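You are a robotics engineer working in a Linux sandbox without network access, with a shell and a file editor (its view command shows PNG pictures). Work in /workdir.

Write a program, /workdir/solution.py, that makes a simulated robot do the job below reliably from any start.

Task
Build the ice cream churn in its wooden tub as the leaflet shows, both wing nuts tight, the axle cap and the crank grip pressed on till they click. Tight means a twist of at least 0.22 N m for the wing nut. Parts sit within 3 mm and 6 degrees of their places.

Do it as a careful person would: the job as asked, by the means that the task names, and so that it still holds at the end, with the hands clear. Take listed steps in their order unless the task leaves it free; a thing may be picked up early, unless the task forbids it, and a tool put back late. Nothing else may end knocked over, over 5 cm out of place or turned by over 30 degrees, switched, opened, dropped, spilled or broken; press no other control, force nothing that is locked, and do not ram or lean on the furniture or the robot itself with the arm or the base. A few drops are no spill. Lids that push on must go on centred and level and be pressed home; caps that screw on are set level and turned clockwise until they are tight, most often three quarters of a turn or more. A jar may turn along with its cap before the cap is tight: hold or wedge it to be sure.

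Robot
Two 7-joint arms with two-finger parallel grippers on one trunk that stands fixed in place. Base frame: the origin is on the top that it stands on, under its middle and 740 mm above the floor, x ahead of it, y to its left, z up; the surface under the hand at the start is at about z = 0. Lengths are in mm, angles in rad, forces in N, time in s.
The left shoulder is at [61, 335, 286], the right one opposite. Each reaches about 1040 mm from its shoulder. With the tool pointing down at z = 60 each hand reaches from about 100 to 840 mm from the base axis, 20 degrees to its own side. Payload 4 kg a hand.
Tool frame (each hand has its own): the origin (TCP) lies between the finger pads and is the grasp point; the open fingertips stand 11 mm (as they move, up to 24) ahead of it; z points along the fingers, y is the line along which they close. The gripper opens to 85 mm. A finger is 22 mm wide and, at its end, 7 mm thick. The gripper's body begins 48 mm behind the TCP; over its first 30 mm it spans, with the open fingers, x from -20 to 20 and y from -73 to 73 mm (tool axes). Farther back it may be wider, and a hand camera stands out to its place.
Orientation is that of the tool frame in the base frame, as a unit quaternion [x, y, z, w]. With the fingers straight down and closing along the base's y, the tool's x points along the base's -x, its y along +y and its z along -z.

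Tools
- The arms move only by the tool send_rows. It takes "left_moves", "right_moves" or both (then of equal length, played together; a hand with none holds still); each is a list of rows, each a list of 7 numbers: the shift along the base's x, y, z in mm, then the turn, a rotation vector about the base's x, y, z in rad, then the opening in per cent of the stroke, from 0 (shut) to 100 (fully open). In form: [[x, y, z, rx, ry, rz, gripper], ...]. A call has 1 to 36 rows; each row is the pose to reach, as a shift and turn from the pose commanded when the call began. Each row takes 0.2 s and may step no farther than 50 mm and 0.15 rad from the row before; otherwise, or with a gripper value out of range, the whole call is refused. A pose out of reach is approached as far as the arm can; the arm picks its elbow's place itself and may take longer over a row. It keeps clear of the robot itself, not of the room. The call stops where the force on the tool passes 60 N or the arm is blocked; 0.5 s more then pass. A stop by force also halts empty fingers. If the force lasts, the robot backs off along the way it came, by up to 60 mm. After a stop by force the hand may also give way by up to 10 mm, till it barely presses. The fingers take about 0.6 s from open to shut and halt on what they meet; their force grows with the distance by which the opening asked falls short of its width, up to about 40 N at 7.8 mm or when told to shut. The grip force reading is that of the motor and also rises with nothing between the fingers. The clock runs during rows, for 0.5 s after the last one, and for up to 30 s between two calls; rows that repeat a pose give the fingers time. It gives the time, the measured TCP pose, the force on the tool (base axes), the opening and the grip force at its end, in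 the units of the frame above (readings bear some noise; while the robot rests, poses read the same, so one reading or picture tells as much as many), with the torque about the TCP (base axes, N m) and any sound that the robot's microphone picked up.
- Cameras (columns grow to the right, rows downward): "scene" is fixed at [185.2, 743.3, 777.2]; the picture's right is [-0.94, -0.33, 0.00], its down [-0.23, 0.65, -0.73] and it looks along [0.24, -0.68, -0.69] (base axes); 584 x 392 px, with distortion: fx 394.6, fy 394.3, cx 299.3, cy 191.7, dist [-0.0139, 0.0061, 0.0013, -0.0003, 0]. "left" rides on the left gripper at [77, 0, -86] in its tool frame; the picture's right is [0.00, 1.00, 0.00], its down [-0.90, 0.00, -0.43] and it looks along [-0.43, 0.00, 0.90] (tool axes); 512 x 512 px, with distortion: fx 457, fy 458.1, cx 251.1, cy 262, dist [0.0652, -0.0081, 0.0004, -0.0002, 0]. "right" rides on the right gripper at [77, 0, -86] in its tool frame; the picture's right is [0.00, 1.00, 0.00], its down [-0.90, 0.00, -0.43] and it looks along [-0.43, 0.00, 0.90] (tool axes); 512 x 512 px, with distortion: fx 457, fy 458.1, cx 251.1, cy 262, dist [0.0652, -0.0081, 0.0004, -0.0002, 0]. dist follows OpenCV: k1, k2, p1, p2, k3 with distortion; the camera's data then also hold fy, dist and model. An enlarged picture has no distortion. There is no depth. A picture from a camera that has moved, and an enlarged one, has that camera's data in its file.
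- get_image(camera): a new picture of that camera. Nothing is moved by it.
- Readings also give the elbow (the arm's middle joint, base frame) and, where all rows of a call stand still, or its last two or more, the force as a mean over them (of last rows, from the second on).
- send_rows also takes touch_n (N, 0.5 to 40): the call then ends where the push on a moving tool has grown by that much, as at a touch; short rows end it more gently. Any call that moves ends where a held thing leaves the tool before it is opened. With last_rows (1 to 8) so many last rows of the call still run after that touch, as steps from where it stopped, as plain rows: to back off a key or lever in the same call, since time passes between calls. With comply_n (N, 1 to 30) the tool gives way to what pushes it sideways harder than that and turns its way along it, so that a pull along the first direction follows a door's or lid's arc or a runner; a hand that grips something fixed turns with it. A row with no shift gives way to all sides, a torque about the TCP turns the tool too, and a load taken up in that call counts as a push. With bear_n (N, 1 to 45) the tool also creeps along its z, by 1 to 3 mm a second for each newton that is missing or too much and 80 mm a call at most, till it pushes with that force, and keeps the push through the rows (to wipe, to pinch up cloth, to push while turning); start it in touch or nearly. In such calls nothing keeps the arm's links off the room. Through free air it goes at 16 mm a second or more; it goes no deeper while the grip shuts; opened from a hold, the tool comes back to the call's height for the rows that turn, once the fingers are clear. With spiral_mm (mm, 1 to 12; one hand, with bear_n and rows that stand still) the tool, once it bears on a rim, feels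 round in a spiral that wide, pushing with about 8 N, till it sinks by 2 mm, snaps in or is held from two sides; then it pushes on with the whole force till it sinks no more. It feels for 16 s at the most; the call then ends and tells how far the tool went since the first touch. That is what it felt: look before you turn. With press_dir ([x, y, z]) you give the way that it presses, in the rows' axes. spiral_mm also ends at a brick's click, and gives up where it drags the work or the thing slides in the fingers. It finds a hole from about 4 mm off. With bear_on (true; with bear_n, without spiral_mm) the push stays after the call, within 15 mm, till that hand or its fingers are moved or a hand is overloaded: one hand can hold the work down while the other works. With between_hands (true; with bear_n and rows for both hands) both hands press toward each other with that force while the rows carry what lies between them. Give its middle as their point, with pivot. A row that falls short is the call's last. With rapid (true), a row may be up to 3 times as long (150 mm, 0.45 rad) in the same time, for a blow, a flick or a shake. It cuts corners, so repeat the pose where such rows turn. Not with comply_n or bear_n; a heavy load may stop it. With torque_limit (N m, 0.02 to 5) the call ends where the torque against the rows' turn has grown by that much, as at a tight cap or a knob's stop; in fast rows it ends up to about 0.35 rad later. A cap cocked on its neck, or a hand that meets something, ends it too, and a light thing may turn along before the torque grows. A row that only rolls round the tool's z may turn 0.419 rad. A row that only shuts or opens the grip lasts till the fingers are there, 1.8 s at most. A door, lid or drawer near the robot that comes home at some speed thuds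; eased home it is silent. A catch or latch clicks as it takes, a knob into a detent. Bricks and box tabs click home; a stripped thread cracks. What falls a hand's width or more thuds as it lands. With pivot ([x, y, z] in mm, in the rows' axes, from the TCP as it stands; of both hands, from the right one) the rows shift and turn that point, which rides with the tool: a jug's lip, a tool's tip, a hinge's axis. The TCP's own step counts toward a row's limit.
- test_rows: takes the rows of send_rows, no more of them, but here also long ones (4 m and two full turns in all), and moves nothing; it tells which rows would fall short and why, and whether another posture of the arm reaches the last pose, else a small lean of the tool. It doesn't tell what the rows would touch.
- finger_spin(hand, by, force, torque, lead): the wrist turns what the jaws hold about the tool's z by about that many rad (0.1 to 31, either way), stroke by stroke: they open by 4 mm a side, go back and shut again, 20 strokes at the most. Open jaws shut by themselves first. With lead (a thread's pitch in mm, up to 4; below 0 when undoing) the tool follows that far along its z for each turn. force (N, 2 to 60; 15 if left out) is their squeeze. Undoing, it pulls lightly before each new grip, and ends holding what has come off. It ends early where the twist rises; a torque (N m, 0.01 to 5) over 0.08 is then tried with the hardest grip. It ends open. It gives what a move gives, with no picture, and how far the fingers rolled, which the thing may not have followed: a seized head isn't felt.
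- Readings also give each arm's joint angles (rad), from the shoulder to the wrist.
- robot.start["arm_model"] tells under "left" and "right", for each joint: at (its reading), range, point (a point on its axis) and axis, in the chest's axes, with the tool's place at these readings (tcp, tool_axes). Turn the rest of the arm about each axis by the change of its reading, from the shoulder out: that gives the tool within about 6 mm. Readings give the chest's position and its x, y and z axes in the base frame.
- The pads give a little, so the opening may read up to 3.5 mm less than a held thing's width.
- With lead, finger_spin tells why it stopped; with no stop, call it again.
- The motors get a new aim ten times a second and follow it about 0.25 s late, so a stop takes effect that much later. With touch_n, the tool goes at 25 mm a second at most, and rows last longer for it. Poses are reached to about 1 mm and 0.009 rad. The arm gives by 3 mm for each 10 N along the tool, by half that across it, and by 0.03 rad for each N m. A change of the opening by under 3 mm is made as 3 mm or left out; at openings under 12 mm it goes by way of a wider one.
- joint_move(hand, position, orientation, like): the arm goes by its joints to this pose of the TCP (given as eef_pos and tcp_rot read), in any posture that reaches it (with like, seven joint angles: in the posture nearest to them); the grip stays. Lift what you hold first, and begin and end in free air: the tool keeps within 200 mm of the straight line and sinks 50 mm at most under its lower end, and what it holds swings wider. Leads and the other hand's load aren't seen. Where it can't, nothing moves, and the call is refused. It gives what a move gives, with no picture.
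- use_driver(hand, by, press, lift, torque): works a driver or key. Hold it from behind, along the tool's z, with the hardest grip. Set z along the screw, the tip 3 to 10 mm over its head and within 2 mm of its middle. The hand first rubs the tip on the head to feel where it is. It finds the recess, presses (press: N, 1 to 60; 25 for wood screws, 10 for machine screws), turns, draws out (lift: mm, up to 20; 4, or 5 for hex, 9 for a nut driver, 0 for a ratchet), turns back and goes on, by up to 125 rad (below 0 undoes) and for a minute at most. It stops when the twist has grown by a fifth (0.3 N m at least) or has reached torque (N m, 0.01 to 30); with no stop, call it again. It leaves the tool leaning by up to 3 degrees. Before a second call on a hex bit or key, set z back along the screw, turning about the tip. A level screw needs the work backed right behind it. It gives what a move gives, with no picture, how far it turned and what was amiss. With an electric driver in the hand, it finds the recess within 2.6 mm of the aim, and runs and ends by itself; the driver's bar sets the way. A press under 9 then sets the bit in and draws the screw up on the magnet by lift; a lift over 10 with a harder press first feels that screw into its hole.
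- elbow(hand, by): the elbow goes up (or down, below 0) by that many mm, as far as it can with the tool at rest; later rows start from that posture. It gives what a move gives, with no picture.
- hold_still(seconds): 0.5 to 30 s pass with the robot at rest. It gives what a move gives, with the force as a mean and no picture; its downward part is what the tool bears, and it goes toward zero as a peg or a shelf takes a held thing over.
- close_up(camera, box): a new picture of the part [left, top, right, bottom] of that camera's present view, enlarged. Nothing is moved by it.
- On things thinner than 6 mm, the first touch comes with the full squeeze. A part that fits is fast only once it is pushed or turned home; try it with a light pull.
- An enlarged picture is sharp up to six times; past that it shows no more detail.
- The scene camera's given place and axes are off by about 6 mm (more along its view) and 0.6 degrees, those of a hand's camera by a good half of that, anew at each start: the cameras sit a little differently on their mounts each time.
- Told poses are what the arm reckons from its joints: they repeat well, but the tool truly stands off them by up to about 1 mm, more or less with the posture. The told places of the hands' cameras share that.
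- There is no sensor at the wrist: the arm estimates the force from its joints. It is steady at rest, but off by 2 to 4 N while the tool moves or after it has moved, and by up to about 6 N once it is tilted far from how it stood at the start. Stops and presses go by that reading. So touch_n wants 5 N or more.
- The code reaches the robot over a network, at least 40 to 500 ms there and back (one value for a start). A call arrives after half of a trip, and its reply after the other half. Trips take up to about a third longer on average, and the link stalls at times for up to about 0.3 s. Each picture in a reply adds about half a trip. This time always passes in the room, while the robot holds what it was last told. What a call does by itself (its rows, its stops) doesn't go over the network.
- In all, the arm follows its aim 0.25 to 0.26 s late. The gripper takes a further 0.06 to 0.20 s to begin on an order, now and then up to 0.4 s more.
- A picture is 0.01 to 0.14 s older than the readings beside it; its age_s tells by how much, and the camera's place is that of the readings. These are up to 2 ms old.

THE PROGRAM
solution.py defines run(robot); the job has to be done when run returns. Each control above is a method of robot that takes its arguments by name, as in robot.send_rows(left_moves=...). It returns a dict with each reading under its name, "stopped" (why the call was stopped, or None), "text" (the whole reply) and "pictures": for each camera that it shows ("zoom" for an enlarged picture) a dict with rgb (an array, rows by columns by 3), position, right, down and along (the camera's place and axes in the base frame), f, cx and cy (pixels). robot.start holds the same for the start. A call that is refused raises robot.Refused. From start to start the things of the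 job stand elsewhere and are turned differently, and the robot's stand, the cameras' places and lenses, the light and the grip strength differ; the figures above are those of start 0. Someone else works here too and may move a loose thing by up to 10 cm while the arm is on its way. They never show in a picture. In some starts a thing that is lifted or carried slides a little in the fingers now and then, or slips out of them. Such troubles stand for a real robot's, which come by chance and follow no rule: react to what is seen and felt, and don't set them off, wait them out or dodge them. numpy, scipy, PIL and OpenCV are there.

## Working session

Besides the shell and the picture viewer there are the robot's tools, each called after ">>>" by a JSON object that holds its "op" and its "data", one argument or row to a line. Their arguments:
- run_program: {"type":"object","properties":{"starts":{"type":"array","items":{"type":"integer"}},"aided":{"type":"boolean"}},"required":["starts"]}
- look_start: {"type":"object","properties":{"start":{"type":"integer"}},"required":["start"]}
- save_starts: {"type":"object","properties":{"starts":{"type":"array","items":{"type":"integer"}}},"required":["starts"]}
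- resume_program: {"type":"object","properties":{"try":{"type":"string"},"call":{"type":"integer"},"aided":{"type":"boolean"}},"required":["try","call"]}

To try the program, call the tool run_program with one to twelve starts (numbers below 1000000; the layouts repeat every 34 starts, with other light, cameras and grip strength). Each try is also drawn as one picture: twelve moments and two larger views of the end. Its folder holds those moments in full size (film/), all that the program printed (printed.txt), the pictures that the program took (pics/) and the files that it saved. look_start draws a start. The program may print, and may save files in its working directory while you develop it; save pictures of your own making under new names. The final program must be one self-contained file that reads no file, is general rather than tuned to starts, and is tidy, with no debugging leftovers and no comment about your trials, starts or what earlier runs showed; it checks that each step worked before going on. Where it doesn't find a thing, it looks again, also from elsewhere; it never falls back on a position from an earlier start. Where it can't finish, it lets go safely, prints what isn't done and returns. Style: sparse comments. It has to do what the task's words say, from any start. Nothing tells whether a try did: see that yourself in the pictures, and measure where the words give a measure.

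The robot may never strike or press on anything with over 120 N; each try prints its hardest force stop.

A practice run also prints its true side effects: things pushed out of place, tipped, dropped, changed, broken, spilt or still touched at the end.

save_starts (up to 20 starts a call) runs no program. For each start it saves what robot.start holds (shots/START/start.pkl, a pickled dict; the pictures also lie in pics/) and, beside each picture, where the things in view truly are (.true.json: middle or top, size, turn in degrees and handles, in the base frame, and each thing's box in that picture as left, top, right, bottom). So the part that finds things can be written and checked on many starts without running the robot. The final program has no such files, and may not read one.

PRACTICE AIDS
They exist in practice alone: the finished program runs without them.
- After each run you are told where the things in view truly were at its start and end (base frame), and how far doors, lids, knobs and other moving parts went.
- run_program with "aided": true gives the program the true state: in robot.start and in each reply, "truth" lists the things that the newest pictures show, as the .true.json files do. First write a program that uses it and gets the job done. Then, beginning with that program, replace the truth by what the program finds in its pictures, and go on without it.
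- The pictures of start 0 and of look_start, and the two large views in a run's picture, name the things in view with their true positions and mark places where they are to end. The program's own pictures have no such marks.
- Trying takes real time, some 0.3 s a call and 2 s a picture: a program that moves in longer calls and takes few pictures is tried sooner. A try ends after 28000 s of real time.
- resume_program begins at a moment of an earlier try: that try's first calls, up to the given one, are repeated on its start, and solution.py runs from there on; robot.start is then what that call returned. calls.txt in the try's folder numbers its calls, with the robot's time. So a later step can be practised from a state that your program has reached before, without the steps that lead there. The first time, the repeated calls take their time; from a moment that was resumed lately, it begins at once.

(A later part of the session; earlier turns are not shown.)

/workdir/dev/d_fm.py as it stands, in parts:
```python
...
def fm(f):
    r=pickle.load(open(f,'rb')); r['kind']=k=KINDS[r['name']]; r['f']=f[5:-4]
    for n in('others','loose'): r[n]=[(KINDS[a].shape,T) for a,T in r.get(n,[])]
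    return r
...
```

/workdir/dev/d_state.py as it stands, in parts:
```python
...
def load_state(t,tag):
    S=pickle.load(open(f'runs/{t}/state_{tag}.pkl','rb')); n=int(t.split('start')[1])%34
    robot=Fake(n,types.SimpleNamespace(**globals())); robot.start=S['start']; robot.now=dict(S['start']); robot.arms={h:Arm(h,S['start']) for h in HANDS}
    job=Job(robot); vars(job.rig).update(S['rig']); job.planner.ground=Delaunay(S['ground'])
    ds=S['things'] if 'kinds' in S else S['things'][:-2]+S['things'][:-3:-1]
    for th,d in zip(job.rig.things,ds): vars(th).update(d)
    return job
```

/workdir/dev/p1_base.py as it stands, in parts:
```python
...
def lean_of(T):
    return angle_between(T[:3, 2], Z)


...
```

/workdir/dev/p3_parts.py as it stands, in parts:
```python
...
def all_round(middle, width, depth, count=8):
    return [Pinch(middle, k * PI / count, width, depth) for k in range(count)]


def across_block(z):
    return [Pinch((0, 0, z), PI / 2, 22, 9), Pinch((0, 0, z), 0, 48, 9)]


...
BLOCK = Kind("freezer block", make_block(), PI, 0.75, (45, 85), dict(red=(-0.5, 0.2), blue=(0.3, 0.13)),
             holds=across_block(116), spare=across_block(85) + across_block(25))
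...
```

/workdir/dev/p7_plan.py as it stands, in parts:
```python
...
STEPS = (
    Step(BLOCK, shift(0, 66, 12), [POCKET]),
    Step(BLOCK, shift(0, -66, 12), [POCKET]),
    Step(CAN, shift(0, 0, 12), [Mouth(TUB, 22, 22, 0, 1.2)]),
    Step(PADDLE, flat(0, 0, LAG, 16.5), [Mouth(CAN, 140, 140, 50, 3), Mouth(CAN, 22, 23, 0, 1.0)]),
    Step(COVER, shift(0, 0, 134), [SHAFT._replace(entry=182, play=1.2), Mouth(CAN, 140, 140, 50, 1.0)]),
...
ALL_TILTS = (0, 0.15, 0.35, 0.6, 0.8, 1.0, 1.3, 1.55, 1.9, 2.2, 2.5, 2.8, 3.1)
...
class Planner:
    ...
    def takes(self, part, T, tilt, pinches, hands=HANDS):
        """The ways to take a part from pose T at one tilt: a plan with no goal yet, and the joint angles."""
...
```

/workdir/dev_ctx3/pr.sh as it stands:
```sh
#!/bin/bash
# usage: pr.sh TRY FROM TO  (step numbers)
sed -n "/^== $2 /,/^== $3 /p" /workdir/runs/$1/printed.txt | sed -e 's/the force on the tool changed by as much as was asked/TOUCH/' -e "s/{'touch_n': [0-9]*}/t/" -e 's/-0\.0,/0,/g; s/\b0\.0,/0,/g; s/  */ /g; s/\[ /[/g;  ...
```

```bash
cd /workdir; cat dev/p9_job.py | tail -n +331
```

```text
    def tighten(self, nut):
        """Runs a nut down by half turns. The fingers hold its hub, and their edges drive its wings."""
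        rig, hand, down = self.rig, self.rig.hand, nut.seat[2, 3]
        grasp = grasp_of(NUT.holds[0], np.eye(4), 0, 0)
        start, idle = self.stroke_start(nut.T[:3, 3], inv(grasp)), []
        rig.set_fingers(hand, 48)
        if norm(rig.tool(hand)[:3, 3] - apply(nut.T, grasp[:3, 3])) > 10:
            rig.travel(hand, flat(*nut.T[:2, 3], start, nut.T[2, 3] + 24) @ grasp)
        for _ in range(22):
            rig.roll(hand, wrap(start - yaw_of(rig.tool(hand) @ inv(grasp)) - 2.1) + 2.1, 0.4)
            idle.append(rig.twist(hand))
            if self.measure(nut) < 0.4 * NUT.clarity:
                nut.seat = None
                raise Lost("the wing nut is not on its stud")
            early = wrap(yaw_of(nut.T) - start + 1.1, PI) - 1.1
            nut.T = flat(*nut.T[:2, 3], start + early, max(nut.T[2, 3], down))
            rig.glide(hand, nut.T @ grasp, pace=5, touch_n=12)
            rig.set_fingers(hand, 0)
            hold = inv(rig.tool(hand)) @ nut.T
            rig.roll(hand, -PI - early, 0.16, -PITCH / 2, torque_limit=0.5)
            resists = rig.now["stopped"] or rig.twist(hand) - np.median(idle) > 0.3
            tight = resists and nut.T[2, 3] < down + 2.5 and self.feels_tight(np.median(idle))
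            nut.T = rig.tool(hand) @ hold
            rig.set_fingers(hand, 48)
            if tight:
                return self.back_off()
        raise Trouble("the wing nut does not come tight")

    # ---- push fits

    def hover(self, part, places, yaws=np.arange(24) * PI / 12, along=()):
        """Takes open fingers to just over a built-in part that is to go through these places, and gives the grasp."""
        hand, grasp = self.planner.steady(part, places, yaws, along)
        self.scout.calibrate(hand)
        self.rig.set_fingers(hand, part.kind.holds[0].width + WIDE)
        self.rig.travel(hand, pose(places[0]) @ grasp @ shift(z=-30))
        self.track_churn()
        return grasp

    def press(self, part):
        """Presses a part on with the shut fingertips, harder and harder till it clicks."""
        rig, hand, axis = self.rig, self.rig.hand, part.T[:3, 2]
        if rig.clicked:
            return
        tool = pose(apply(part.T, Z * part.shape.box[1, 2]), rig.tool(hand)[:3, :3]) @ shift(z=-finger_tip(0))
        rig.glide(hand, pose(14 * axis) @ tool)
        rig.set_fingers(hand, 0)
        idle, depth = rig.push(hand), 0.0
        rig.glide(hand, pose(-3 * axis) @ tool, pace=2, touch_n=7)
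        while not rig.clicked and rig.push(hand) - idle < 49 and depth < 30 and rig.tool(hand)[2, 3] > tool[2, 3] - 7:
            rig.rows(hand, np.outer((-1, -2), (*axis, 0, 0, 0)))
            depth += 2
        rig.rows(hand, np.outer(np.linspace(0, depth + 12, 6)[1:], (*axis, 0, 0, 0)))
        if not rig.clicked:
            raise Trouble(f"the {part.name} did not click")

    def crank_stroke(self, angles):
        """Pushes the grip through these angles round the axle. It is stiff on its pin, so the fingers stay loose."""
        rig, crank, grip = self.rig, self.built(CRANK), self.built(GRIP)

        def places():
            return np.array([apply(about(crank.T[:3, 3], Z * a) @ crank.T, (62, 0, 7)) for a in angles])

        middle = yaw_of(crank.T) + (min(angles) + max(angles)) / 2
        grasp = self.hover(grip, places()[::3], (middle, middle + PI), [crank])
        self.measure_crank()
        rig.glide(rig.hand, pose(places()[0]) @ grasp, pace=5, touch_n=12)
        rig.check_move(rig.hand)
        rig.set_fingers(rig.hand, GRIP.holds[0].width + 3)
        rig.rows(rig.hand, np.c_[places() - places()[0], 0 * places()], touch_n=12)
        reached = apply(rig.tool(rig.hand) @ inv(grasp), (0, 0, 0))
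        crank.T = flat(*crank.T[:2, 3], heading(reached - crank.T[:3, 3]), crank.T[2, 3])
        self.back_off()
        self.measure_crank()

    def measure_crank(self):
        crank = self.built(CRANK)
        if self.measure(crank, np.linspace(-0.45, 0.45, 31)) < 0.4 * CRANK.clarity:
            raise Trouble("the crank is not where it should be")
        self.built(GRIP).T = crank.T @ shift(62, 0, 7)

    def crank_forward(self):
        """Turns the crank clockwise till it points outward, and rocks it there to even out the play in the gears."""
        crank, bridge = self.built(CRANK), self.built(BRIDGE)
        crank.T = crank.T @ inv(SAG)
        for _ in range(10):
            angle = wrap(yaw_of(crank.T) - yaw_of(bridge.T) - 2) + 2
            if abs(angle) < 0.04:
                self.cranked = True
                return
            stops = [0, -0.9] if angle > 0.9 else [0, *np.subtract(ROCKING, angle)]
            try:
                self.crank_stroke(np.concatenate([np.linspace(a, b, int(abs(b - a) / 0.1) + 2) for a, b in zip(stops, stops[1:])]))
            except Trouble as trouble:
                report(trouble)
                self.recover()
                self.scout.measure_tub()
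        raise Trouble("the crank does not turn")

    # ---- the whole

    def stud_offset(self):
        """The way from the farther stud to the base of the arm that would screw its nut on."""
        bases = [self.rig.arms[hand].root[:3, 3] for hand in self.planner.screwing_hands()]
        studs = apply(self.tub.T, [step.seat[:3, 3] for step in STEPS if step.kind is NUT])
        return max((min(((base - stud) * (1, 1, 0) for base in bases), key=norm) for stud in studs), key=norm)

    def draw_tub(self, offset):
        """Slides the tub by its rim, no farther than it takes to bring both studs within reach."""
        rig, tub = self.rig, self.tub
        length = min(norm(offset) - STUD_REACH + 12, 40)
        ways = itertools.product((0, 0.3, -0.3, 0.6, -0.6), (0, 0.25, -0.25, 0.5, -0.5), (rig.hand, other(rig.hand)), (0, PI))
        for aside, along, hand, flip in ways:
            pull = pose(length * way(heading(offset) + aside))
            angle = heading(offset) + aside + along - yaw_of(tub.T)
            grasp = grasp_of(Pinch(89 * way(angle) + 104 * Z, angle, 8, 8), tub.T, flip, 0)
            room = rig.clearance(hand, raised(apply(pull @ tub.T, tub.shape.skin[::7]), 0), [tub], -200)
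            stances = [self.planner.stance(hand, [], tub.T @ grasp, 24, 45, 30),
                       self.planner.stance(hand, [tub], pull @ tub.T @ grasp, 24, 24, 30)]
            if room > 3 and all(stances):
                break
        else:
            raise Trouble("the tub is too far away")
        self.scout.calibrate(hand)
        rig.travel(hand, tub.T @ grasp @ shift(z=-110))
        rig.set_fingers(hand, 24)
        rig.glide(hand, tub.T @ grasp, pace=6, touch_n=12)
        if not rig.now["stopped"]:
            rig.set_fingers(hand, 0)
            rig.glide(hand, pull @ rig.tool(hand), pace=3, touch_n=30)
            tub.T = pull @ tub.T
        self.recover()
        self.scout.measure_tub()

    def advance(self, part, step):
        """Makes the next move with a part that is not yet in its seat."""
        rig, seat = self.rig, self.seat_by(step, step.mouths[0])
        plan = self.planner.to_seat(part, part.T, step, seat)
        if plan is None:
            if plan := self.planner.to_stop(part, step, seat):
                self.pick(part, plan)
                self.put_down(plan.goals)
            elif part.kind is CAN:
                self.swivel(part)
            else:
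                self.shove(part)
            if not plan or lean_of(part.T) > 0.01 or part.last_seen is not None:
                part.forget()
            return
        spin = inv(seat) @ plan.goals[0]
        self.pick(part, plan)
        if part.kind is NUT:
            spin = turn(Z * (self.stroke_start(seat[:3, 3], rig.hold) - yaw_of(seat)))
        self.insert(step, spin)
        if part.kind is NUT:
            part.T, part.seat, rig.held = rig.load, step.seat, None
        else:
            self.release()
            self.inspect(part, step)

    def recover(self):
        """Gets the hand empty and into free air."""
        if self.rig.held:
            self.set_aside()
        else:
            self.back_off()
            self.rig.lift_clear(self.rig.hand)

    def choose(self, step):
        """The part for a step: the one that sits in its seat, or else the handiest of its kind."""
        parts = [part for part in self.scout.parts if part.kind is step.kind]
        seated = [part for part in parts if part.seat is step.seat]
        loose = [part for part in parts if part.seat is None]
        seat = self.seat_by(step, step.mouths[0])
        return seated[0] if seated else min(loose, key=lambda part: self.planner.to_seat(part, part.T, step, seat) is None)

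    def guesses(self, step):
        """Poses in which a part may have come to rest in its seat or on the way down to it."""
        seat, period = self.seat_by(step, step.mouths[0]), step.kind.period
        rises = sorted({0, 3, 6, *(mouth.entry - step.seat[2, 3] for mouth in step.mouths)})
        return [seat @ flat(0, 0, yaw, rise) for rise in rises for yaw in np.arange(0, period or 0.1, PI / 24)]

    def fasten(self, part):
        if part.kind is NUT and not part.fast:
            self.tighten(part)
        elif part.kind in PUSH_FITS and not part.fast:
            self.press(part)
        part.fast = True

    def review(self, part):
        """Looks the churn over, and checks that a part that fits in two ways is the right way round."""
        self.rig.lift_clear(self.rig.hand)
        overview, others = self.scout.overview(), self.rig.scenery(part)
        if part.kind in (PADDLE, BRIDGE):
            poses = [refine(overview.views, part.shape, T, (2, 2, 0, 0, 0, 0.1), 3.0, others)
                     for T in (part.T, part.T @ part.kind.guises[0])]
            right, wrong = (np.divide(*evidence(overview.views, part.shape, T, others)) for T in poses)
            if wrong > right + 0.08:
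                part.T, part.seat, part.fast = poses[1], None, False
                raise Trouble(f"the {part.name} is the wrong way round")
        self.scout.memory = overview

    def build(self, step):
        """Does one step of the leaflet, and tries again where it fails."""
        part, trouble, searches = self.choose(step), None, 0
        for _ in range(16):
            try:
                if trouble:
                    self.recover()
                    trouble = None
                if part.T is None:
                    self.scout.find_again(part, self.guesses(step))
                if part.seat is None:
                    self.advance(part, step)
                elif part.kind in PUSH_FITS and not part.fast:
                    self.hover(part, [part.T[:3, 3]])
                    self.inspect(part, step)
                    self.rig.heard = ""
                if part.seat is not None:
                    self.fasten(part)
                    return self.review(part)
            except Trouble as error:
                report(trouble := error)
                if isinstance(error, Lost):
                    part.forget()
                if isinstance(error, (Missed, Stuck)):
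                    part.mirages.append(part.last_seen)
                if (searches := searches + isinstance(error, (NotFound, Stuck))) > 2:
                    break
        raise Trouble(f"the {part.name} could not be built in")

    def complete(self, steps):
        """Works through some steps and turns the crank; a cap that pops off its catch then is pressed again."""
        for step in steps:
            self.build(step)
        self.rig.heard = ""
        self.crank_forward()
        if "pop" in self.rig.heard:
            self.built(CAP).fast = False
            self.build(STEPS[-1])

    def left_to_do(self):
        left = [f"the {part.name}" for part in self.scout.parts if not part.fast]
        return left if self.cranked else [*left, "turning the crank outward"]

    def prepare(self):
        self.scout.survey()
        self.planner.ground = Delaunay([thing.middle[:2] for thing in self.scout.parts])
        for _ in range(2):
            if norm(self.stud_offset()) > STUD_REACH:
                self.draw_tub(self.stud_offset())
        self.scout.memory = self.scout.overview()

    def let_go(self):
        """Lowers what is still held onto whatever is under it."""
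        if self.rig.held:
            self.lower(shift(z=-300) @ self.rig.load, 9)
            self.release()

    def stand_back(self):
        for action in (self.recover, self.let_go, lambda: self.rig.fold(self.rig.hand)):
            try:
                action()
            except Trouble as trouble:
                report(trouble)


def report(trouble):
    print(f"Trouble: {trouble}.")


def run(robot):
    job = Job(robot)
    try:
        job.prepare()
        job.complete(STEPS)
    except Trouble as trouble:
        report(trouble)
    finally:
        job.stand_back()
    left = job.left_to_do()
    print(f"Not done: {', '.join(left)}." if left else "The churn is built.")
```

```bash
cd /workdir; cat dev/d_fm.py dev/t5.py dev/t4.py; cat dev/drops.sh dev/pr.sh
```

```text
exec(open('/workdir/dev/d_state.py').read())
KINDS={k.name.replace(' ',''):k for k in TRUTH_NAMES.values()}
def unpack(p): return View(dict(rgb=cv2.imdecode(p['png'],1),f=p['f'],cx=p['centre'][0],cy=p['centre'][1]),p['T'],[(FINGER,T) for T in p['fingers']])
def fm(f):
    r=pickle.load(open(f,'rb')); r['kind']=k=KINDS[r['name']]; r['f']=f[5:-4]
    for n in('others','loose'): r[n]=[(KINDS[a].shape,T) for a,T in r.get(n,[])]
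    return r
def terr(r,T):
    k=r['kind']; c=[(np.array(t['centre'])-apply(T,k.shape.box.mean(0)),t) for t in (r['truth2'] or [])+(r['truth'] or []) if TRUTH_NAMES.get(t['name']) is k]
    return min(c,key=lambda x:norm(x[0])) if c else (np.full(3,999.),dict(tilt=-1))
# planner test for fallen parts: t5.py LAYOUT kinds...
import sys,types,os; os.chdir('/workdir')
exec(open('dev/d_data.py').read())
from fake import Fake
M=types.SimpleNamespace(**globals())
n=int(sys.argv[1]); rng=np.random.default_rng(n)
robot=Fake(n,M); job=Job(robot); rig=job.rig
for t in robot.start['truth']:
    k,T=truth_pose(t)
    if k is GRIP: T=GRIP.shape.grounded(T)
    th=[x for x in rig.things if x.kind is k and x.T is None][0]; th.T=T
rig.wall=job.tub.T@shift(0,500,0); job.planner.ground=Delaunay([t.middle[:2] for t in job.scout.parts if t.T is not None])
for step,part in zip(STEPS,job.scout.parts):
    seat=job.seat_by(step,step.mouths[0]); home=part.middle
    if (len(sys.argv)<3 or part.name.split()[-1] in sys.argv[2:]) and part is [p for p in job.scout.parts if p.kind is step.kind][0]:
      out=[]; t0=time.time()
      for rest in part.kind.rests[1:]:
        if part.kind is SMALL_GEAR and rest[2,2]<-.9: continue
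        for _ in range(50):
            part.T=flat(*(home[:2]+rng.normal(0,40,2)),rng.uniform(0,6.3))@pose(-apply(rest,part.shape.middle)*(1,1,0))@rest
            if rig.clearance('left',raised(apply(part.T,part.shape.sparse),0),[part],-200)>15: break
        s=f'{np.degrees(lean_of(part.T)):.0f}'
        for hop in range(5):
            if job.planner.to_seat(part,part.T,step,seat): break
            plan=job.planner.to_stop(part,step,seat)
            if not plan: s+=' FAIL'; break
            rig.hand=plan.hand; tl=lambda T: round(np.degrees(angle_between((T@plan.grasp)[:3,2],-Z)))
            part.T=part.shape.settled(plan.goals[0])
            s+=f' w{plan.width}:{tl(plan.start)}/{tl(plan.goals[0])}>{np.degrees(lean_of(plan.goals[0])):.0f}>{np.degrees(lean_of(part.T)):.0f}'
        else: s+=' LOOP'
        out.append(s)
      print(part.name,f'{time.time()-t0:.0f}s:',' | '.join(out),flush=True)
    part.T=seat@(SAG if part.kind is CRANK else np.eye(4)); part.seat=step.seat
# planner-only test over layouts
import sys,types,os; os.chdir('/workdir')
exec(open('dev/d_data.py').read())
from fake import Fake
M=types.SimpleNamespace(**globals())
for n in map(int,sys.argv[1:]):
    robot=Fake(n,M); job=Job(robot); rig=job.rig
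    for t in robot.start['truth']:
        k,T=truth_pose(t)
        if k is GRIP: T=GRIP.shape.grounded(T)
        th=[x for x in rig.things if x.kind is k and x.T is None][0]; th.T=T
    for th,xy in zip([t for t in job.scout.parts if t.T is None],[(1500,0),(1500,300)]): th.T=flat(*xy,0); th.skip=True
    rig.wall=job.tub.T@shift(0,500,0); job.planner.ground=Delaunay([t.middle[:2] for t in job.scout.parts if not hasattr(t,"skip")])
    out=[]; t0=time.time()
    off=job.stud_offset()
    if norm(off)>STUD_REACH:
        pull=pose(unit(off)*(norm(off)-STUD_REACH+12)); out.append(f'draw {norm(off):.0f} room {rig.clearance("left", raised(apply(pull @ job.tub.T, TUB.shape.skin[::7]), 0), [job.tub], -200):.0f}'); job.tub.T=pull@job.tub.T
    for step in STEPS:
        loose=[p for p in job.scout.parts if p.kind is step.kind and p.seat is None]
        part=min(loose,key=lambda p: job.planner.to_seat(p,p.T,step,job.seat_by(step,step.mouths[0])) is None)
        for hop in range(4*(not hasattr(part,"skip"))):
            plan=job.planner.to_seat(part,part.T,step,job.seat_by(step,step.mouths[0]))
            if plan: 
                rig.hand=plan.hand; break
            try: plan=job.planner.to_stop(part,step,job.seat_by(step,step.mouths[0]))
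            except Trouble as e: out.append(f'FAIL {part.name} {part.T[:2,3].round()}'); break
            rig.hand=plan.hand
            tl=lambda T: round(np.degrees(angle_between((T@plan.grasp)[:3,2],-Z)))
            out.append(f'{part.name.split()[-1]}:{plan.hand[0]} w{plan.width} {tl(plan.start)}/{tl(plan.goals[0])}'); part.T=plan.goals[0]
        part.T=job.seat_by(step,step.mouths[0])@(SAG if part.kind is CRANK else np.eye(4)); part.seat=step.seat
    crank=job.built(CRANK); crank.T=crank.T@inv(SAG)
    for lo in (-0.9,-0.9,-0.9,-0.7):
        P=np.array([apply(about(crank.T[:3,3],Z*a)@crank.T,(62,0,7)) for a in np.linspace(0,lo,5)]); m=yaw_of(crank.T)+lo/2
        try: h,g=job.planner.steady(job.built(GRIP),P,(m,m+PI),[crank]); rig.hand=h; out.append(f'{h[0]}{np.degrees(angle_between(g[:3,2],-Z)):.0f}'); assert abs(g[:3,1]@way(m))<.01
        except Trouble as e: out.append('FAIL crank')
        crank.T=crank.T@turn(Z*lo); job.built(GRIP).T=crank.T@shift(62,0,7)
    print(n,round(time.time()-t0),'s',' | '.join(out),flush=True)
for d in runs/$1_*; do echo "=== $d"; grep -E "^==|DROP|TROUBLE|identify|FAILED|shove|Error" $d/log.txt | grep -v "test drop" | awk '/^==/{next} {print}' | sed -E "s/ at \[[^]]*\]//; s/ +/ /g; s/\['[^]]*\]//; s/!! TROUBLE//" | cut -c1-${2:-150}; done
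#!/bin/bash
# usage: pr.sh TRY FROM TO [width]  (step numbers; FROM=-1 for the survey)
f=/workdir/runs/$1/log.txt
if [ $2 = -1 ]; then sed -n "1,/^== $3 /p" $f; else sed -n "/^== $2 /,/^== $3 /p" $f; fi | sed -e 's/the force on the tool changed by as much as was asked/TOUCH/' -e "s/{'touch_n': [0-9]*}/t/" -e "s/{'torque_limit': [0-9.]*}/tq/" -e 's/-0\.0,/0,/g; s/\b0\.0,/0,/g; s/-0\. /0 /g; s/\. / /g; s/  */ /g; s/\[ /[/g; s/, /,/g; s/ \]/]/g' | cut -c1-${4:-200}
```

```bash
cd /workdir; cat dev/d_state.py; ls runs/043_start13 | head -80 | tr '\n' ' '; grep -nE "DROP|TROUBLE|^==" runs/043_start13/log.txt | cut -c1-170
```

```text
import os,types; os.chdir('/workdir'); exec(open('dev/d_data.py').read())
from fake import Fake
def load_state(t,tag):
    S=pickle.load(open(f'runs/{t}/state_{tag}.pkl','rb')); n=int(t.split('start')[1])%34
    robot=Fake(n,types.SimpleNamespace(**globals())); robot.start=S['start']; robot.now=dict(S['start']); robot.arms={h:Arm(h,S['start']) for h in HANDS}
    job=Job(robot); vars(job.rig).update(S['rig']); job.planner.ground=Delaunay(S['ground'])
    ds=S['things'] if 'kinds' in S else S['things'][:-2]+S['things'][:-3:-1]
    for th,d in zip(job.rig.things,ds): vars(th).update(d)
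    return job
calls.txt dbg001.pkl dbg001_confirm_freezerblock.jpg dbg002.pkl dbg002_confirm_freezerblock.jpg dbg003.pkl dbg003_confirm_freezerblock.jpg dbg004.pkl dbg004_confirm_creamcan.jpg dbg005.pkl dbg005_confirm_cover.jpg dbg006.pkl dbg006_confirm_smallgear.jpg dbg007.pkl dbg007_confirm_bush.jpg dbg008.pkl dbg008_confirm_axlecap.jpg dbg009.pkl dbg009_confirm_paddle.jpg dbg010.pkl dbg010_confirm_wingnut.jpg dbg011.pkl dbg011_confirm_wingnut.jpg dbg012.pkl dbg012_confirm_wingnut.jpg dbg013.pkl dbg013_confirm_wingnut.jpg dbg014.pkl dbg014_confirm_wingnut.jpg dbg015.pkl dbg015_confirm_wingnut.jpg dbg016.pkl dbg016_confirm_wingnut.jpg dbg017.pkl dbg017_confirm_wingnut.jpg dbg018.pkl dbg018_confirm_paddle.jpg dbg019.pkl dbg019_confirm_paddle.jpg dbg020.pkl dbg020_confirm_wingnut.jpg dbg021.pkl dbg021_confirm_wingnut.jpg dbg022.pkl dbg022_confirm_wingnut.jpg dbg023.pkl dbg023_confirm_wingnut.jpg dbg024.pkl dbg024_confirm_bridge.jpg dbg025.pkl dbg025_confirm_bridge.jpg dbg026.pkl dbg026_confirm_crank.jpg dbg027.pkl dbg027_confirm_crankgrip.jpg dbg028.pkl dbg028_confirm_largegear.jpg dbg029.pkl dbg029_confirm_wingnut.jpg dbg030.pkl dbg030_confirm_wingnut.jpg dbg031.pkl dbg031_confirm_wingnut.jpg dbg032.pkl dbg032_confirm_wingnut.jpg dbg033.pkl dbg033_confirm_creamcan.jpg dbg034.pkl dbg034_confirm_creamcan.jpg dbg035.pkl dbg035_confirm_axlecap.jpg dbg036.pkl dbg036_confirm_freezerblock.jpg dbg037.pkl dbg037_locate_approach_freezerblock.jpg dbg038.pkl dbg038_approach_freezerblock.jpg dbg039.pkl dbg039_measure_hold_freezerblock.jpg dbg040.pkl 86:== 0 freezer block
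113:== 1 freezer block
126:!! TROUBLE Lost the freezer block left the fingers ['swing_', 'swing', 'call', 'call']
133:!! TROUBLE Stuck the freezer block can't be taken from where it is ['build', 'advance', 'shove', 'to_shove']
139:!! TROUBLE Stuck the freezer block can't be taken from where it is ['build', 'advance', 'shove', 'to_shove']
145:!! TROUBLE Stuck the freezer block can't be taken from where it is ['build', 'advance', 'shove', 'to_shove']
150:== 2 cream can
165:   DROP [ 451.  -38.   42.  -25.   55. -121.]
166:!! TROUBLE test drop
279:!! TROUBLE Trouble something is in the way ['insert', 'enter', 'enter']
291:!! TROUBLE Trouble something is in the way ['insert', 'enter', 'enter']
304:!! TROUBLE Trouble something is in the way ['insert', 'insert', 'enter', 'enter']
334:!! TROUBLE Trouble something is in the way ['insert', 'enter', 'enter']
346:!! TROUBLE Trouble something is in the way ['insert', 'enter', 'enter']
360:!! TROUBLE Trouble stop ['run', 'complete', 'build']
```

```bash
cd /workdir; cat dev/p6_rig.py; cat dev/p5_arm.py
```

```text
def other(hand):
    return HANDS[hand == "left"]


def finger_tip(width):
    """How far the fingertips stand ahead of the TCP at this opening."""
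    return np.sqrt(57.15 ** 2 - (width / 2 - 4.9) ** 2) - 32.44


@functools.cache
def gripper_balls(width):
    """Balls (x, y, z, radius) in the tool frame that fill the gripper, its camera and the wrist."""
    half, tip = width / 2, finger_tip(width)
    finger = [(x, half + 3.5, tip - back, 4) for x in (-7.5, 0, 7.5) for back in (4, 11, 18)]
    finger += [(x, half + out, tip - back, r) for x in (-6, 6) for out, back, r in ((6, 26, 7), (10, 35, 10))]
    finger += [(0, half + 9, tip - 12, 5.5), (0, half + 15, tip - 48, 16), (0, 39 + half / 1.9, -46 - half / 3, 13)]
    side = finger + [(0, 56 + half / 9, -68 - half / 3, 14), (0, 24, -68, 21), (0, 20, -100, 38)]
    side += [(-44, 7, -93, 14), (62, 28, -154, 24)]
    body = [(0, 0, -68, 21), (75, 0, -95, 28), (45, 0, -110, 28), (-42, 0, -108, 19)]
    wrist = [(0, 0, -135, 42), (0, 0, -185, 78), (0, 0, -260, 50)]
    return np.r_[side, np.multiply(side, (1, -1, 1, 1)), body, wrist]


def moved_balls(T, balls):
    return np.c_[apply(T, balls[:, :3]), balls[:, 3]]


def strung(a, b, r, count):
    return raised(np.linspace(a, b, count), r)


TRUNK = np.r_[strung((0, 0, 0), (0, 0, 70), 50, 4), strung((-90, 0, 110), (50, 0, 110), 38, 7),
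              strung((-50, 0, 130), (-150, 0, 850), 28, 26), [(-170, 0, 950, 110)]]
FOLDED = np.array([0, -0.3, 0, 0.5, 0, 1.2, 0])
STROKE = 85.2


class Rig:
    """The two arms, moved clear of all that is known to stand in the room."""

    def __init__(self, robot):
        self.robot, self.now, self.tools = robot, {}, {}
        self.note(robot.start)
        self.arms = {h: Arm(h, robot.start) for h in HANDS}
        self.lens = {h: robot.start["pictures"][h] for h in HANDS}
        self.told_mount = {h: inv(self.tool(h)) @ pose(p["position"], self.axes_of(p)) for h, p in self.lens.items()}
        self.mount = dict(self.told_mount)
        self.opening = {h: STROKE for h in HANDS}
        columns = [strung(a.root[:3, 3] * (1, 1, 0), a.root[:3, 3], 56, 8) for a in self.arms.values()]
        idle = {h: np.r_[self.arm_balls(h, FOLDED), strung(*self.arms[h].place(FOLDED)[1][:2], 66, 10)] for h in HANDS}
        self.fixed = {h: np.concatenate([TRUNK, *columns, idle[other(h)]]) for h in HANDS}
        self.folded = set()
        self.things = []
        self.wall = None
        self.aimed = {h: self.tool(h)[:3, 3] for h in HANDS}
        self.hand, self.heard = HANDS[0], ""
        self.held = self.hold = self.squeezed = None

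    def call(self, name, **arguments):
        try:
            reply = getattr(self.robot, name)(**arguments)
        except self.robot.Refused as refusal:
            raise Refused(f"{name} was refused: {refusal}")
        self.note(reply)
        self.heard += str(reply.get("heard") or "")
        if self.held and (self.width(self.hand) < 0.45 * self.squeezed or "left the tool" in (reply["stopped"] or "")):
            part, self.held = self.held, None
            part.T, self.aimed[self.hand] = self.load, self.tool(self.hand)[:3, 3]
            raise Lost(f"the {part.name} left the fingers")
        return reply

    def note(self, reply):
        self.now = reply
        for hand in HANDS:
            self.tools[hand] = pose(reply[hand + "_eef_pos"], Rotation.from_quat(reply[hand + "_tcp_rot"]).as_matrix())

    def tool(self, hand):
        return self.tools[hand]

    def joints(self, hand):
        return np.array(self.now[hand + "_joint angles"])

    def width(self, hand):
        return self.now[hand + "_grip_width"]

    def push(self, hand):
        return self.now[hand + "_wrist_force"][2]

    def twist(self, hand):
        return self.now[hand + "_ft_torque"][2]

    @property
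    def clicked(self):
        return "snap" in self.heard or "click" in self.heard

    @staticmethod
    def axes_of(picture):
        return Rotation.from_matrix(np.c_[picture["right"], picture["down"], picture["along"]]).as_matrix()

    @property
    def load(self):
        """The pose of the held part."""
        return self.tool(self.hand) @ self.hold

    def scenery(self, *but):
        """Shapes and poses of all known things that are not in the hand."""
        return [(t.shape, t.T) for t in self.things if t.T is not None and t is not self.held and t not in but]

    def in_sight(self, *but):
        """The scenery and the held part."""
        return self.scenery(*but) + ([(self.held.shape, self.load)] if self.held else [])

    def clearance(self, hand, balls, but=(), floor=0.0):
        """The least distance of these balls from the room, the trunk and the other arm, up to 60."""
        centres, radii = balls[:, :3], balls[:, 3]
        gap = min((centres[:, 2] - radii).min() - floor, 60.0)
        if self.wall is not None:
            gap = min(gap, (-apply(inv(self.wall), centres)[:, 1] - radii).min())
        fixed = self.fixed[hand]
        gap = min(gap, (cdist(centres, fixed[:, :3]) - radii[:, None] - fixed[:, 3]).min())
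        for shape, T in self.scenery(*but):
            local = apply(inv(T), centres)
            near = np.linalg.norm(local - np.clip(local, *shape.box), axis=1) - radii < gap
            if near.any():
                gap = min(gap, (shape.tree.query(local[near])[0] - radii[near]).min())
        return gap

    def room(self, part, T):
        """How far a part at pose T would be from other things."""
        return self.clearance(self.hand, raised(apply(T, part.shape.sparse), 0), [part], -200)

    def arm_balls(self, hand, q, opening=STROKE):
        T, (shoulder, elbow, wrist) = self.arms[hand].place(q)
        links = strung((shoulder + elbow) / 2, elbow, 58, 5), strung(elbow, wrist, 56, 7)
        return np.concatenate([*links, moved_balls(T, gripper_balls(round(opening)))])

    def sweep(self, hand, stops):
        """The balls that fill the arm and its load, at each of many postures between these."""
        postures = [q for a, b in zip(stops, stops[1:] + stops[-1:])
                    for q in np.linspace(a, b, int(abs(b - a) @ (40, 40, 25, 30, 15, 15, 5)) + 1, endpoint=False)]
        balls = np.array([self.arm_balls(hand, q, max(self.width(hand), self.opening[hand])) for q in postures])
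        if not self.held:
            return balls
        load = raised(apply(self.hold, self.held.shape.sparse), 3)
        return np.concatenate([balls, [moved_balls(self.arms[hand].place(q)[0], load) for q in postures]], 1)

    def way_clearance(self, hand, stops):
        return self.clearance(hand, np.concatenate(self.sweep(hand, stops)))

    def can_pass(self, hand, tools, gap):
        """Whether the arm can go straight from one of these poses to the next."""
        stops = [self.arms[hand].solve(T) for T in tools]
        if any(q is None for q in stops) or any(abs(a - b).max() > 1.5 for a, b in zip(stops, stops[1:])):
            return False
        return self.way_clearance(hand, stops) > gap

    def lifted(self, hand, q, level):
        """A posture with the tool higher up: straight up if it can be, else drawn in or raised by the shoulder."""
        arm = self.arms[hand]
        T = arm.place(q)[0]
        inward, rise = (arm.root - T)[:3, 3] * (1, 1, 0), level - T[2, 3]
        swung = np.clip(q - arm.signs * (0, min(rise / norm(inward), 0.6), 0, 0, 0, 0, 0), arm.low, arm.high)
        for back in (0, 30, 60, 100, 150, 220):
            higher = arm.solve(pose(unit(inward) * back + Z * rise) @ T)
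            if higher is not None and abs(higher - q).max() < 1.6:
                return max((higher, swung), key=lambda p: self.way_clearance(hand, [q, p])) if back else higher
        return swung

    def detour(self, hand, start, goal, is_clear):
        """A way through postures picked at random, grown from both ends."""
        arm, random, trees = self.arms[hand], np.random.default_rng(0), ([[start]], [[goal]])
        for side in (0, 1) * 400:
            near = trees[side][random.integers(len(trees[side]))]
            q = np.clip(near[-1] + random.normal(0, 0.2, 7) * (1, 1, 0, 1, 1, 1, 1), arm.low, arm.high)
            if is_clear([near[-1], q]):
                trees[side].append([*near, q])
                far = min(trees[1 - side], key=lambda path: norm(path[-1] - q))
                if is_clear([q, far[-1]]):
                    return [*near, q, *far[::-1]][::-1 if side else 1]
        raise Trouble("there is no clear way")

    def route(self, hand, start, goal):
        """The lowest way between two postures that keeps well clear, but for what is close to something at its ends."""
        ends = [self.sweep(hand, [q])[0] for q in (start, goal)]
        rooms = [np.array([self.clearance(hand, ball[None]) - 3 for ball in end]) for end in ends]

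        def is_clear(stops, margin=5):
            balls = self.sweep(hand, stops)
            needs = [room + (margin - 5) / 150 * np.linalg.norm(balls - end, axis=2) for end, room in zip(ends, rooms)]
            balls[..., 3] += np.minimum(np.minimum(*needs), margin)
            return self.clearance(hand, np.concatenate(balls)) >= 0

        heights = [self.arms[hand].place(q)[0][2, 3] for q in (start, goal)]
        for margin, rise in itertools.product((20, 12, 5), (0, 50, 100, 160, 230, 320, 420)):
            level = min(heights) + rise
            stops = [start, *(self.lifted(hand, q, level) for q, z in zip((start, goal), heights) if z < level), goal]
            if is_clear(stops, margin):
                return stops
        return self.detour(hand, start, goal, is_clear)

    def swing(self, hand, start, goal):
        """A joint move, in pieces where the tool would stray, an outstretched arm would lag, or the robot refuses."""
        arm = self.arms[hand]
        path = np.array([arm.place(q)[0][:3, 3] for q in np.linspace(start, goal, 9)])
        strays = np.linalg.norm(path - np.linspace(path[0], path[-1], 9), axis=1).max() > 130
        sinks = path[:, 2].min() < path[[0, -1], 2].min() - 25
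        lags = norm((arm.place(start)[1][2] - arm.root[:3, 3])[:2]) > 650 and start[1] - goal[1] > 0.12
        T = arm.place(goal)[0]
        if not (strays or sinks or lags):
            with contextlib.suppress(Refused):
                quaternion = Rotation.from_matrix(T[:3, :3]).as_quat().tolist()
                self.call("joint_move", hand=hand, position=T[:3, 3].tolist(), orientation=quaternion, like=goal.tolist())
                self.aimed[hand] = T[:3, 3]
                return self.check_move(hand)
        if abs(goal - start).max() > 0.12:
            self.swing(hand, start, (start + goal) / 2)
            self.swing(hand, (start + goal) / 2, goal)
        else:
            self.glide(hand, T, touch_n=20)
            self.check_move(hand)

    def check_move(self, hand):
        if reason := self.now["stopped"]:
            self.call("hold_still", seconds=1.5)
            self.aimed[hand] = self.tool(hand)[:3, 3]
            raise Trouble(f"the arm {reason}")

    def go(self, hand, goal):
        for q in self.route(hand, self.joints(hand), goal)[1:]:
            if abs(q - self.joints(hand)).max() > 0.004:
                self.swing(hand, self.joints(hand), q)

    def fold(self, hand):
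        if hand not in self.folded:
            self.go(hand, np.r_[FOLDED[:6], np.clip(self.joints(hand)[6], -2.8, 2.8)])
            self.folded.add(hand)

    def travel(self, hand, T):
        """Takes the tool to T through free air, with the other arm folded away."""
        goal = self.arms[hand].solve(T)
        if goal is None:
            raise Trouble("a pose is out of reach")
        self.fold(other(hand))
        self.folded.discard(hand)
        self.hand = hand
        self.go(hand, goal)

    def rows(self, hand, rows, **options):
        """Plays rows of shifts and turns, and keeps count of the commanded position."""
        percent = float(np.clip(100 * self.opening[hand] / STROKE, 0, 100))
        origin, step = self.aimed[hand], np.array(rows[-1][:3], float)
        self.call("send_rows", **{hand + "_moves": [[*map(float, row), percent] for row in rows]}, **options)
        if self.now["stopped"]:
            step = unit(step) * (unit(step) @ (self.tool(hand)[:3, 3] - origin))
        self.aimed[hand] = origin + step

    def glide(self, hand, T, pace=25.0, **options):
        """Takes the tool to T along a straight line; of the arm's present miss, half is taken to last."""
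        here = self.tool(hand)
        origin = here[:3, 3] + np.clip((self.aimed[hand] - here[:3, 3]) / 2, -1.2, 1.2)
        step = np.r_[T[:3, 3] - origin, rotvec(T @ inv(here))]
        count = min(int(max(norm(step[:3]) / pace, norm(step[3:]) / 0.12)) + 1, 36)
        self.rows(hand, np.linspace(0, step, count + 1)[1:], **options)

    def roll(self, hand, angle, pace, rise=0.0, **options):
        """Turns the tool about the upright."""
        self.rows(hand, np.linspace(0, (0, 0, rise, 0, 0, angle), int(abs(angle) / pace) + 2)[1:], **options)

    def set_fingers(self, hand, opening):
        self.opening[hand] = opening
        self.rows(hand, np.zeros((1, 6)))

    def lift_clear(self, hand):
        """Raises the hand and its load straight up till they are clear of all things, as far as the arm reaches."""
        start = goal = self.tool(hand)
        for rise in (10, 20, 30, 50, 80, 110, 140, 170, 200):
            q = self.arms[hand].solve(shift(z=rise) @ start)
            if q is None:
                break
            goal = shift(z=rise) @ start
            if rise >= 30 and self.way_clearance(hand, [q]) > 9:
                break
        self.glide(hand, goal, pace=10, touch_n=20)
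        self.check_move(hand)

    def camera_at(self, hand, tool):
        """The hand's camera as it would see from this tool pose."""
        lens, width = self.lens[hand], self.width(hand)
        blockers = [(FINGER, tool @ turn(Z * a) @ shift(0, width / 2, finger_tip(width))) for a in (0, PI)]
        return Camera(tool @ self.mount[hand], lens["f"], (lens["cx"], lens["cy"]), lens["rgb"].shape[1::-1], blockers)

    def view(self, hand, around=None):
        """A picture from the hand's camera, enlarged round the given points if there are any."""
        if around is None:
            picture = self.robot.get_image(camera=hand)["pictures"][hand]
        else:
            camera = self.camera_at(hand, self.tool(hand))
            full = camera.size.min()
            uv = np.clip(camera.project(around), 0, full)
            side = int(np.clip(1.15 * np.ptp(uv, axis=0).max() + 20, full / 5, full))
            left, top = (int(c) for c in np.clip((uv.min(0) + uv.max(0) - side) / 2, 0, full - side))
            picture = self.robot.close_up(camera=hand, box=[left, top, left + side, top + side])["pictures"]["zoom"]
        # The camera's axes are told with more digits than the tool's.
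        self.tools[hand] = pose(self.tool(hand)[:3, 3], self.axes_of(picture) @ self.told_mount[hand][:3, :3].T)
        camera = self.camera_at(hand, self.tool(hand))
        return View(picture, camera.T, camera.blockers)

    def vantage(self, hand, eye, target, roll=0.0):
        """The tool pose that looks from eye to target, with the picture's top away from the arm's base."""
        along = unit(np.subtract(target, eye))
        right = unit(np.cross(along, way(heading(eye - self.arms[hand].root[:3, 3]) + roll)))
        return pose(eye, np.c_[right, np.cross(along, right), along]) @ inv(self.mount[hand])

# ---------------------------------------------------------------- the arms

class Arm:
    """Kinematics of one arm, which works with its elbow straight up."""

    def __init__(self, hand, start):
        model = start["arm_model"][hand]
        chest = pose(start["chest position"], np.transpose(start["chest axes"]))
        self.points = apply(chest, model["point"])
        self.axes = unit(model["axis"]) @ chest[:3, :3].T
        self.tool = chest @ pose(model["tcp"], Rotation.from_matrix(np.transpose(model["tool_axes"])).as_matrix())
        for k in reversed(range(7)):
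            back = self.joint(k, -model["at"][k])
            self.points[k + 1:] = apply(back, self.points[k + 1:])
            self.axes[k + 1:] = self.axes[k + 1:] @ back[:3, :3].T
            self.tool = back @ self.tool
        self.low, self.high = np.transpose(model["range"]) + np.outer((1, -1), JOINT_MARGINS)
        self.root = flat(*self.points[0, :2], heading(self.axes[1]) - PI / 2, self.points[1, 2])
        self.signs = np.sign((self.axes @ self.root[:3, :3])[range(7), (2, 1, 2, 1, 2, 1, 2)])
        self.upper, self.fore, self.reach = np.diff([*self.points[1::2, 2], self.tool[2, 3]])
        self.offset = apply(inv(self.root), self.tool[:3, 3])[1]

    def joint(self, k, angle):
        T = turn(self.axes[k] * angle)
        T[:3, 3] = self.points[k] - T[:3, :3] @ self.points[k]
        return T

    def place(self, q):
        """The tool's pose, and where shoulder, elbow and wrist are."""
        T, bends = np.eye(4), []
        for k in range(7):
            T = T @ self.joint(k, q[k])
            if k % 2:
                bends.append(apply(T, self.points[k]))
        return T @ self.tool, bends

    def solve(self, T):
        """The joint angles that put the tool at T, or None."""
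        x, y, z = apply(inv(self.root), T[:3, 3] - self.reach * T[:3, 2])
        out = np.sqrt(max(x * x + y * y - self.offset ** 2, 0))
        cos = (out * out + z * z - self.upper ** 2 - self.fore ** 2) / (2 * self.upper * self.fore)
        if out < 80 or abs(cos) > 1:
            return None
        bearing, elbow = np.arctan2(y, x) - np.arctan2(self.offset, out), np.arccos(cos)
        lean = np.arctan2(out, z) - np.arctan2(self.fore * np.sin(elbow), self.upper + self.fore * cos)
        forearm = self.root @ turn(Z * bearing) @ turn(Y * (lean + elbow))
        R = forearm[:3, :3].T @ T[:3, :3] @ self.tool[:3, :3].T @ self.root[:3, :3]
        s = 1 if R[0, 2] > -0.3 * abs(R[1, 2]) else -1
        wrist = np.arctan2(s * R[1, 2], s * R[0, 2]), s * np.arccos(min(R[2, 2], 1)), np.arctan2(s * R[2, 1], -s * R[2, 0])
        q = self.signs * (bearing, lean, 0, elbow, *wrist)
        return q if (q > self.low).all() and (q < self.high).all() and abs(q[5]) > 0.2 else None


JOINT_MARGINS = (0.1, 0.1, 0.1, 0.1, 0.1, 0.08, 0.2)
```

```bash
cd /workdir; cat > /tmp/a.py <<'E'
exec(open('/workdir/dev/d_fm.py').read())
r=fm('runs/043_start13/fm050.pkl'); job=load_state('043_start13',1); rig=job.rig
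part=[p for p in job.scout.parts if p.kind is BLOCK and p.seat is None][0]
part.T=r['F']; print(np.round(inv(job.tub.T)@part.T,2), np.degrees(lean_of(part.T)))
rig.folded={'left','right'}
step=STEPS[1]
for z in (116,105,95,85,70,128):
  for pin in across_block(z) if z<125 else all_round((0,0,128),14,3,4):
    n=[len(list(job.planner.takes(part,part.T,t,[pin]))) for t in ALL_TILTS]
    print(z,pin.width,n)
E
python3 /tmp/a.py; ls runs/043_start13/fm*.jpg
```

```text
[[-0.89  0.14  0.43 -9.55]
 [-0.43 -0.57 -0.7  31.84]
 [ 0.14 -0.81  0.57 25.65]
 [ 0.    0.    0.    1.  ]] 55.008820699586444
116 22 [0, 0, 0, 0, 0, 0, 0, 0, 0, 0, 0, 0, 0]
116 48 [0, 0, 0, 0, 0, 0, 0, 0, 0, 0, 0, 0, 0]
105 22 [0, 0, 0, 0, 0, 0, 0, 0, 0, 0, 0, 0, 0]
105 48 [0, 0, 0, 0, 0, 0, 0, 0, 0, 0, 0, 0, 0]
95 22 [0, 0, 0, 0, 0, 0, 0, 0, 0, 0, 0, 0, 0]
95 48 [0, 0, 0, 0, 0, 0, 0, 0, 0, 0, 0, 0, 0]
85 22 [0, 0, 0, 0, 0, 0, 0, 0, 0, 0, 0, 0, 0]
85 48 [0, 0, 0, 0, 0, 0, 0, 0, 0, 0, 0, 0, 0]
70 22 [0, 0, 0, 0, 0, 0, 0, 0, 0, 0, 0, 0, 0]
70 48 [0, 0, 0, 0, 0, 0, 0, 0, 0, 0, 0, 0, 0]
128 14 [0, 0, 0, 0, 0, 0, 0, 0, 0, 0, 0, 0, 0]
128 14 [0, 0, 0, 0, 0, 0, 0, 0, 0, 0, 0, 0, 0]
128 14 [0, 0, 0, 0, 0, 0, 0, 0, 0, 0, 0, 0, 0]
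128 14 [0, 0, 0, 0, 0, 0, 0, 0, 0, 0, 0, 0, 0]
runs/043_start13/fm048.jpg
runs/043_start13/fm050.jpg
runs/043_start13/fm052.jpg
runs/043_start13/fm060.jpg
runs/043_start13/fm066.jpg
runs/043_start13/fm067.jpg
runs/043_start13/fm075.jpg
runs/043_start13/fm082.jpg
```

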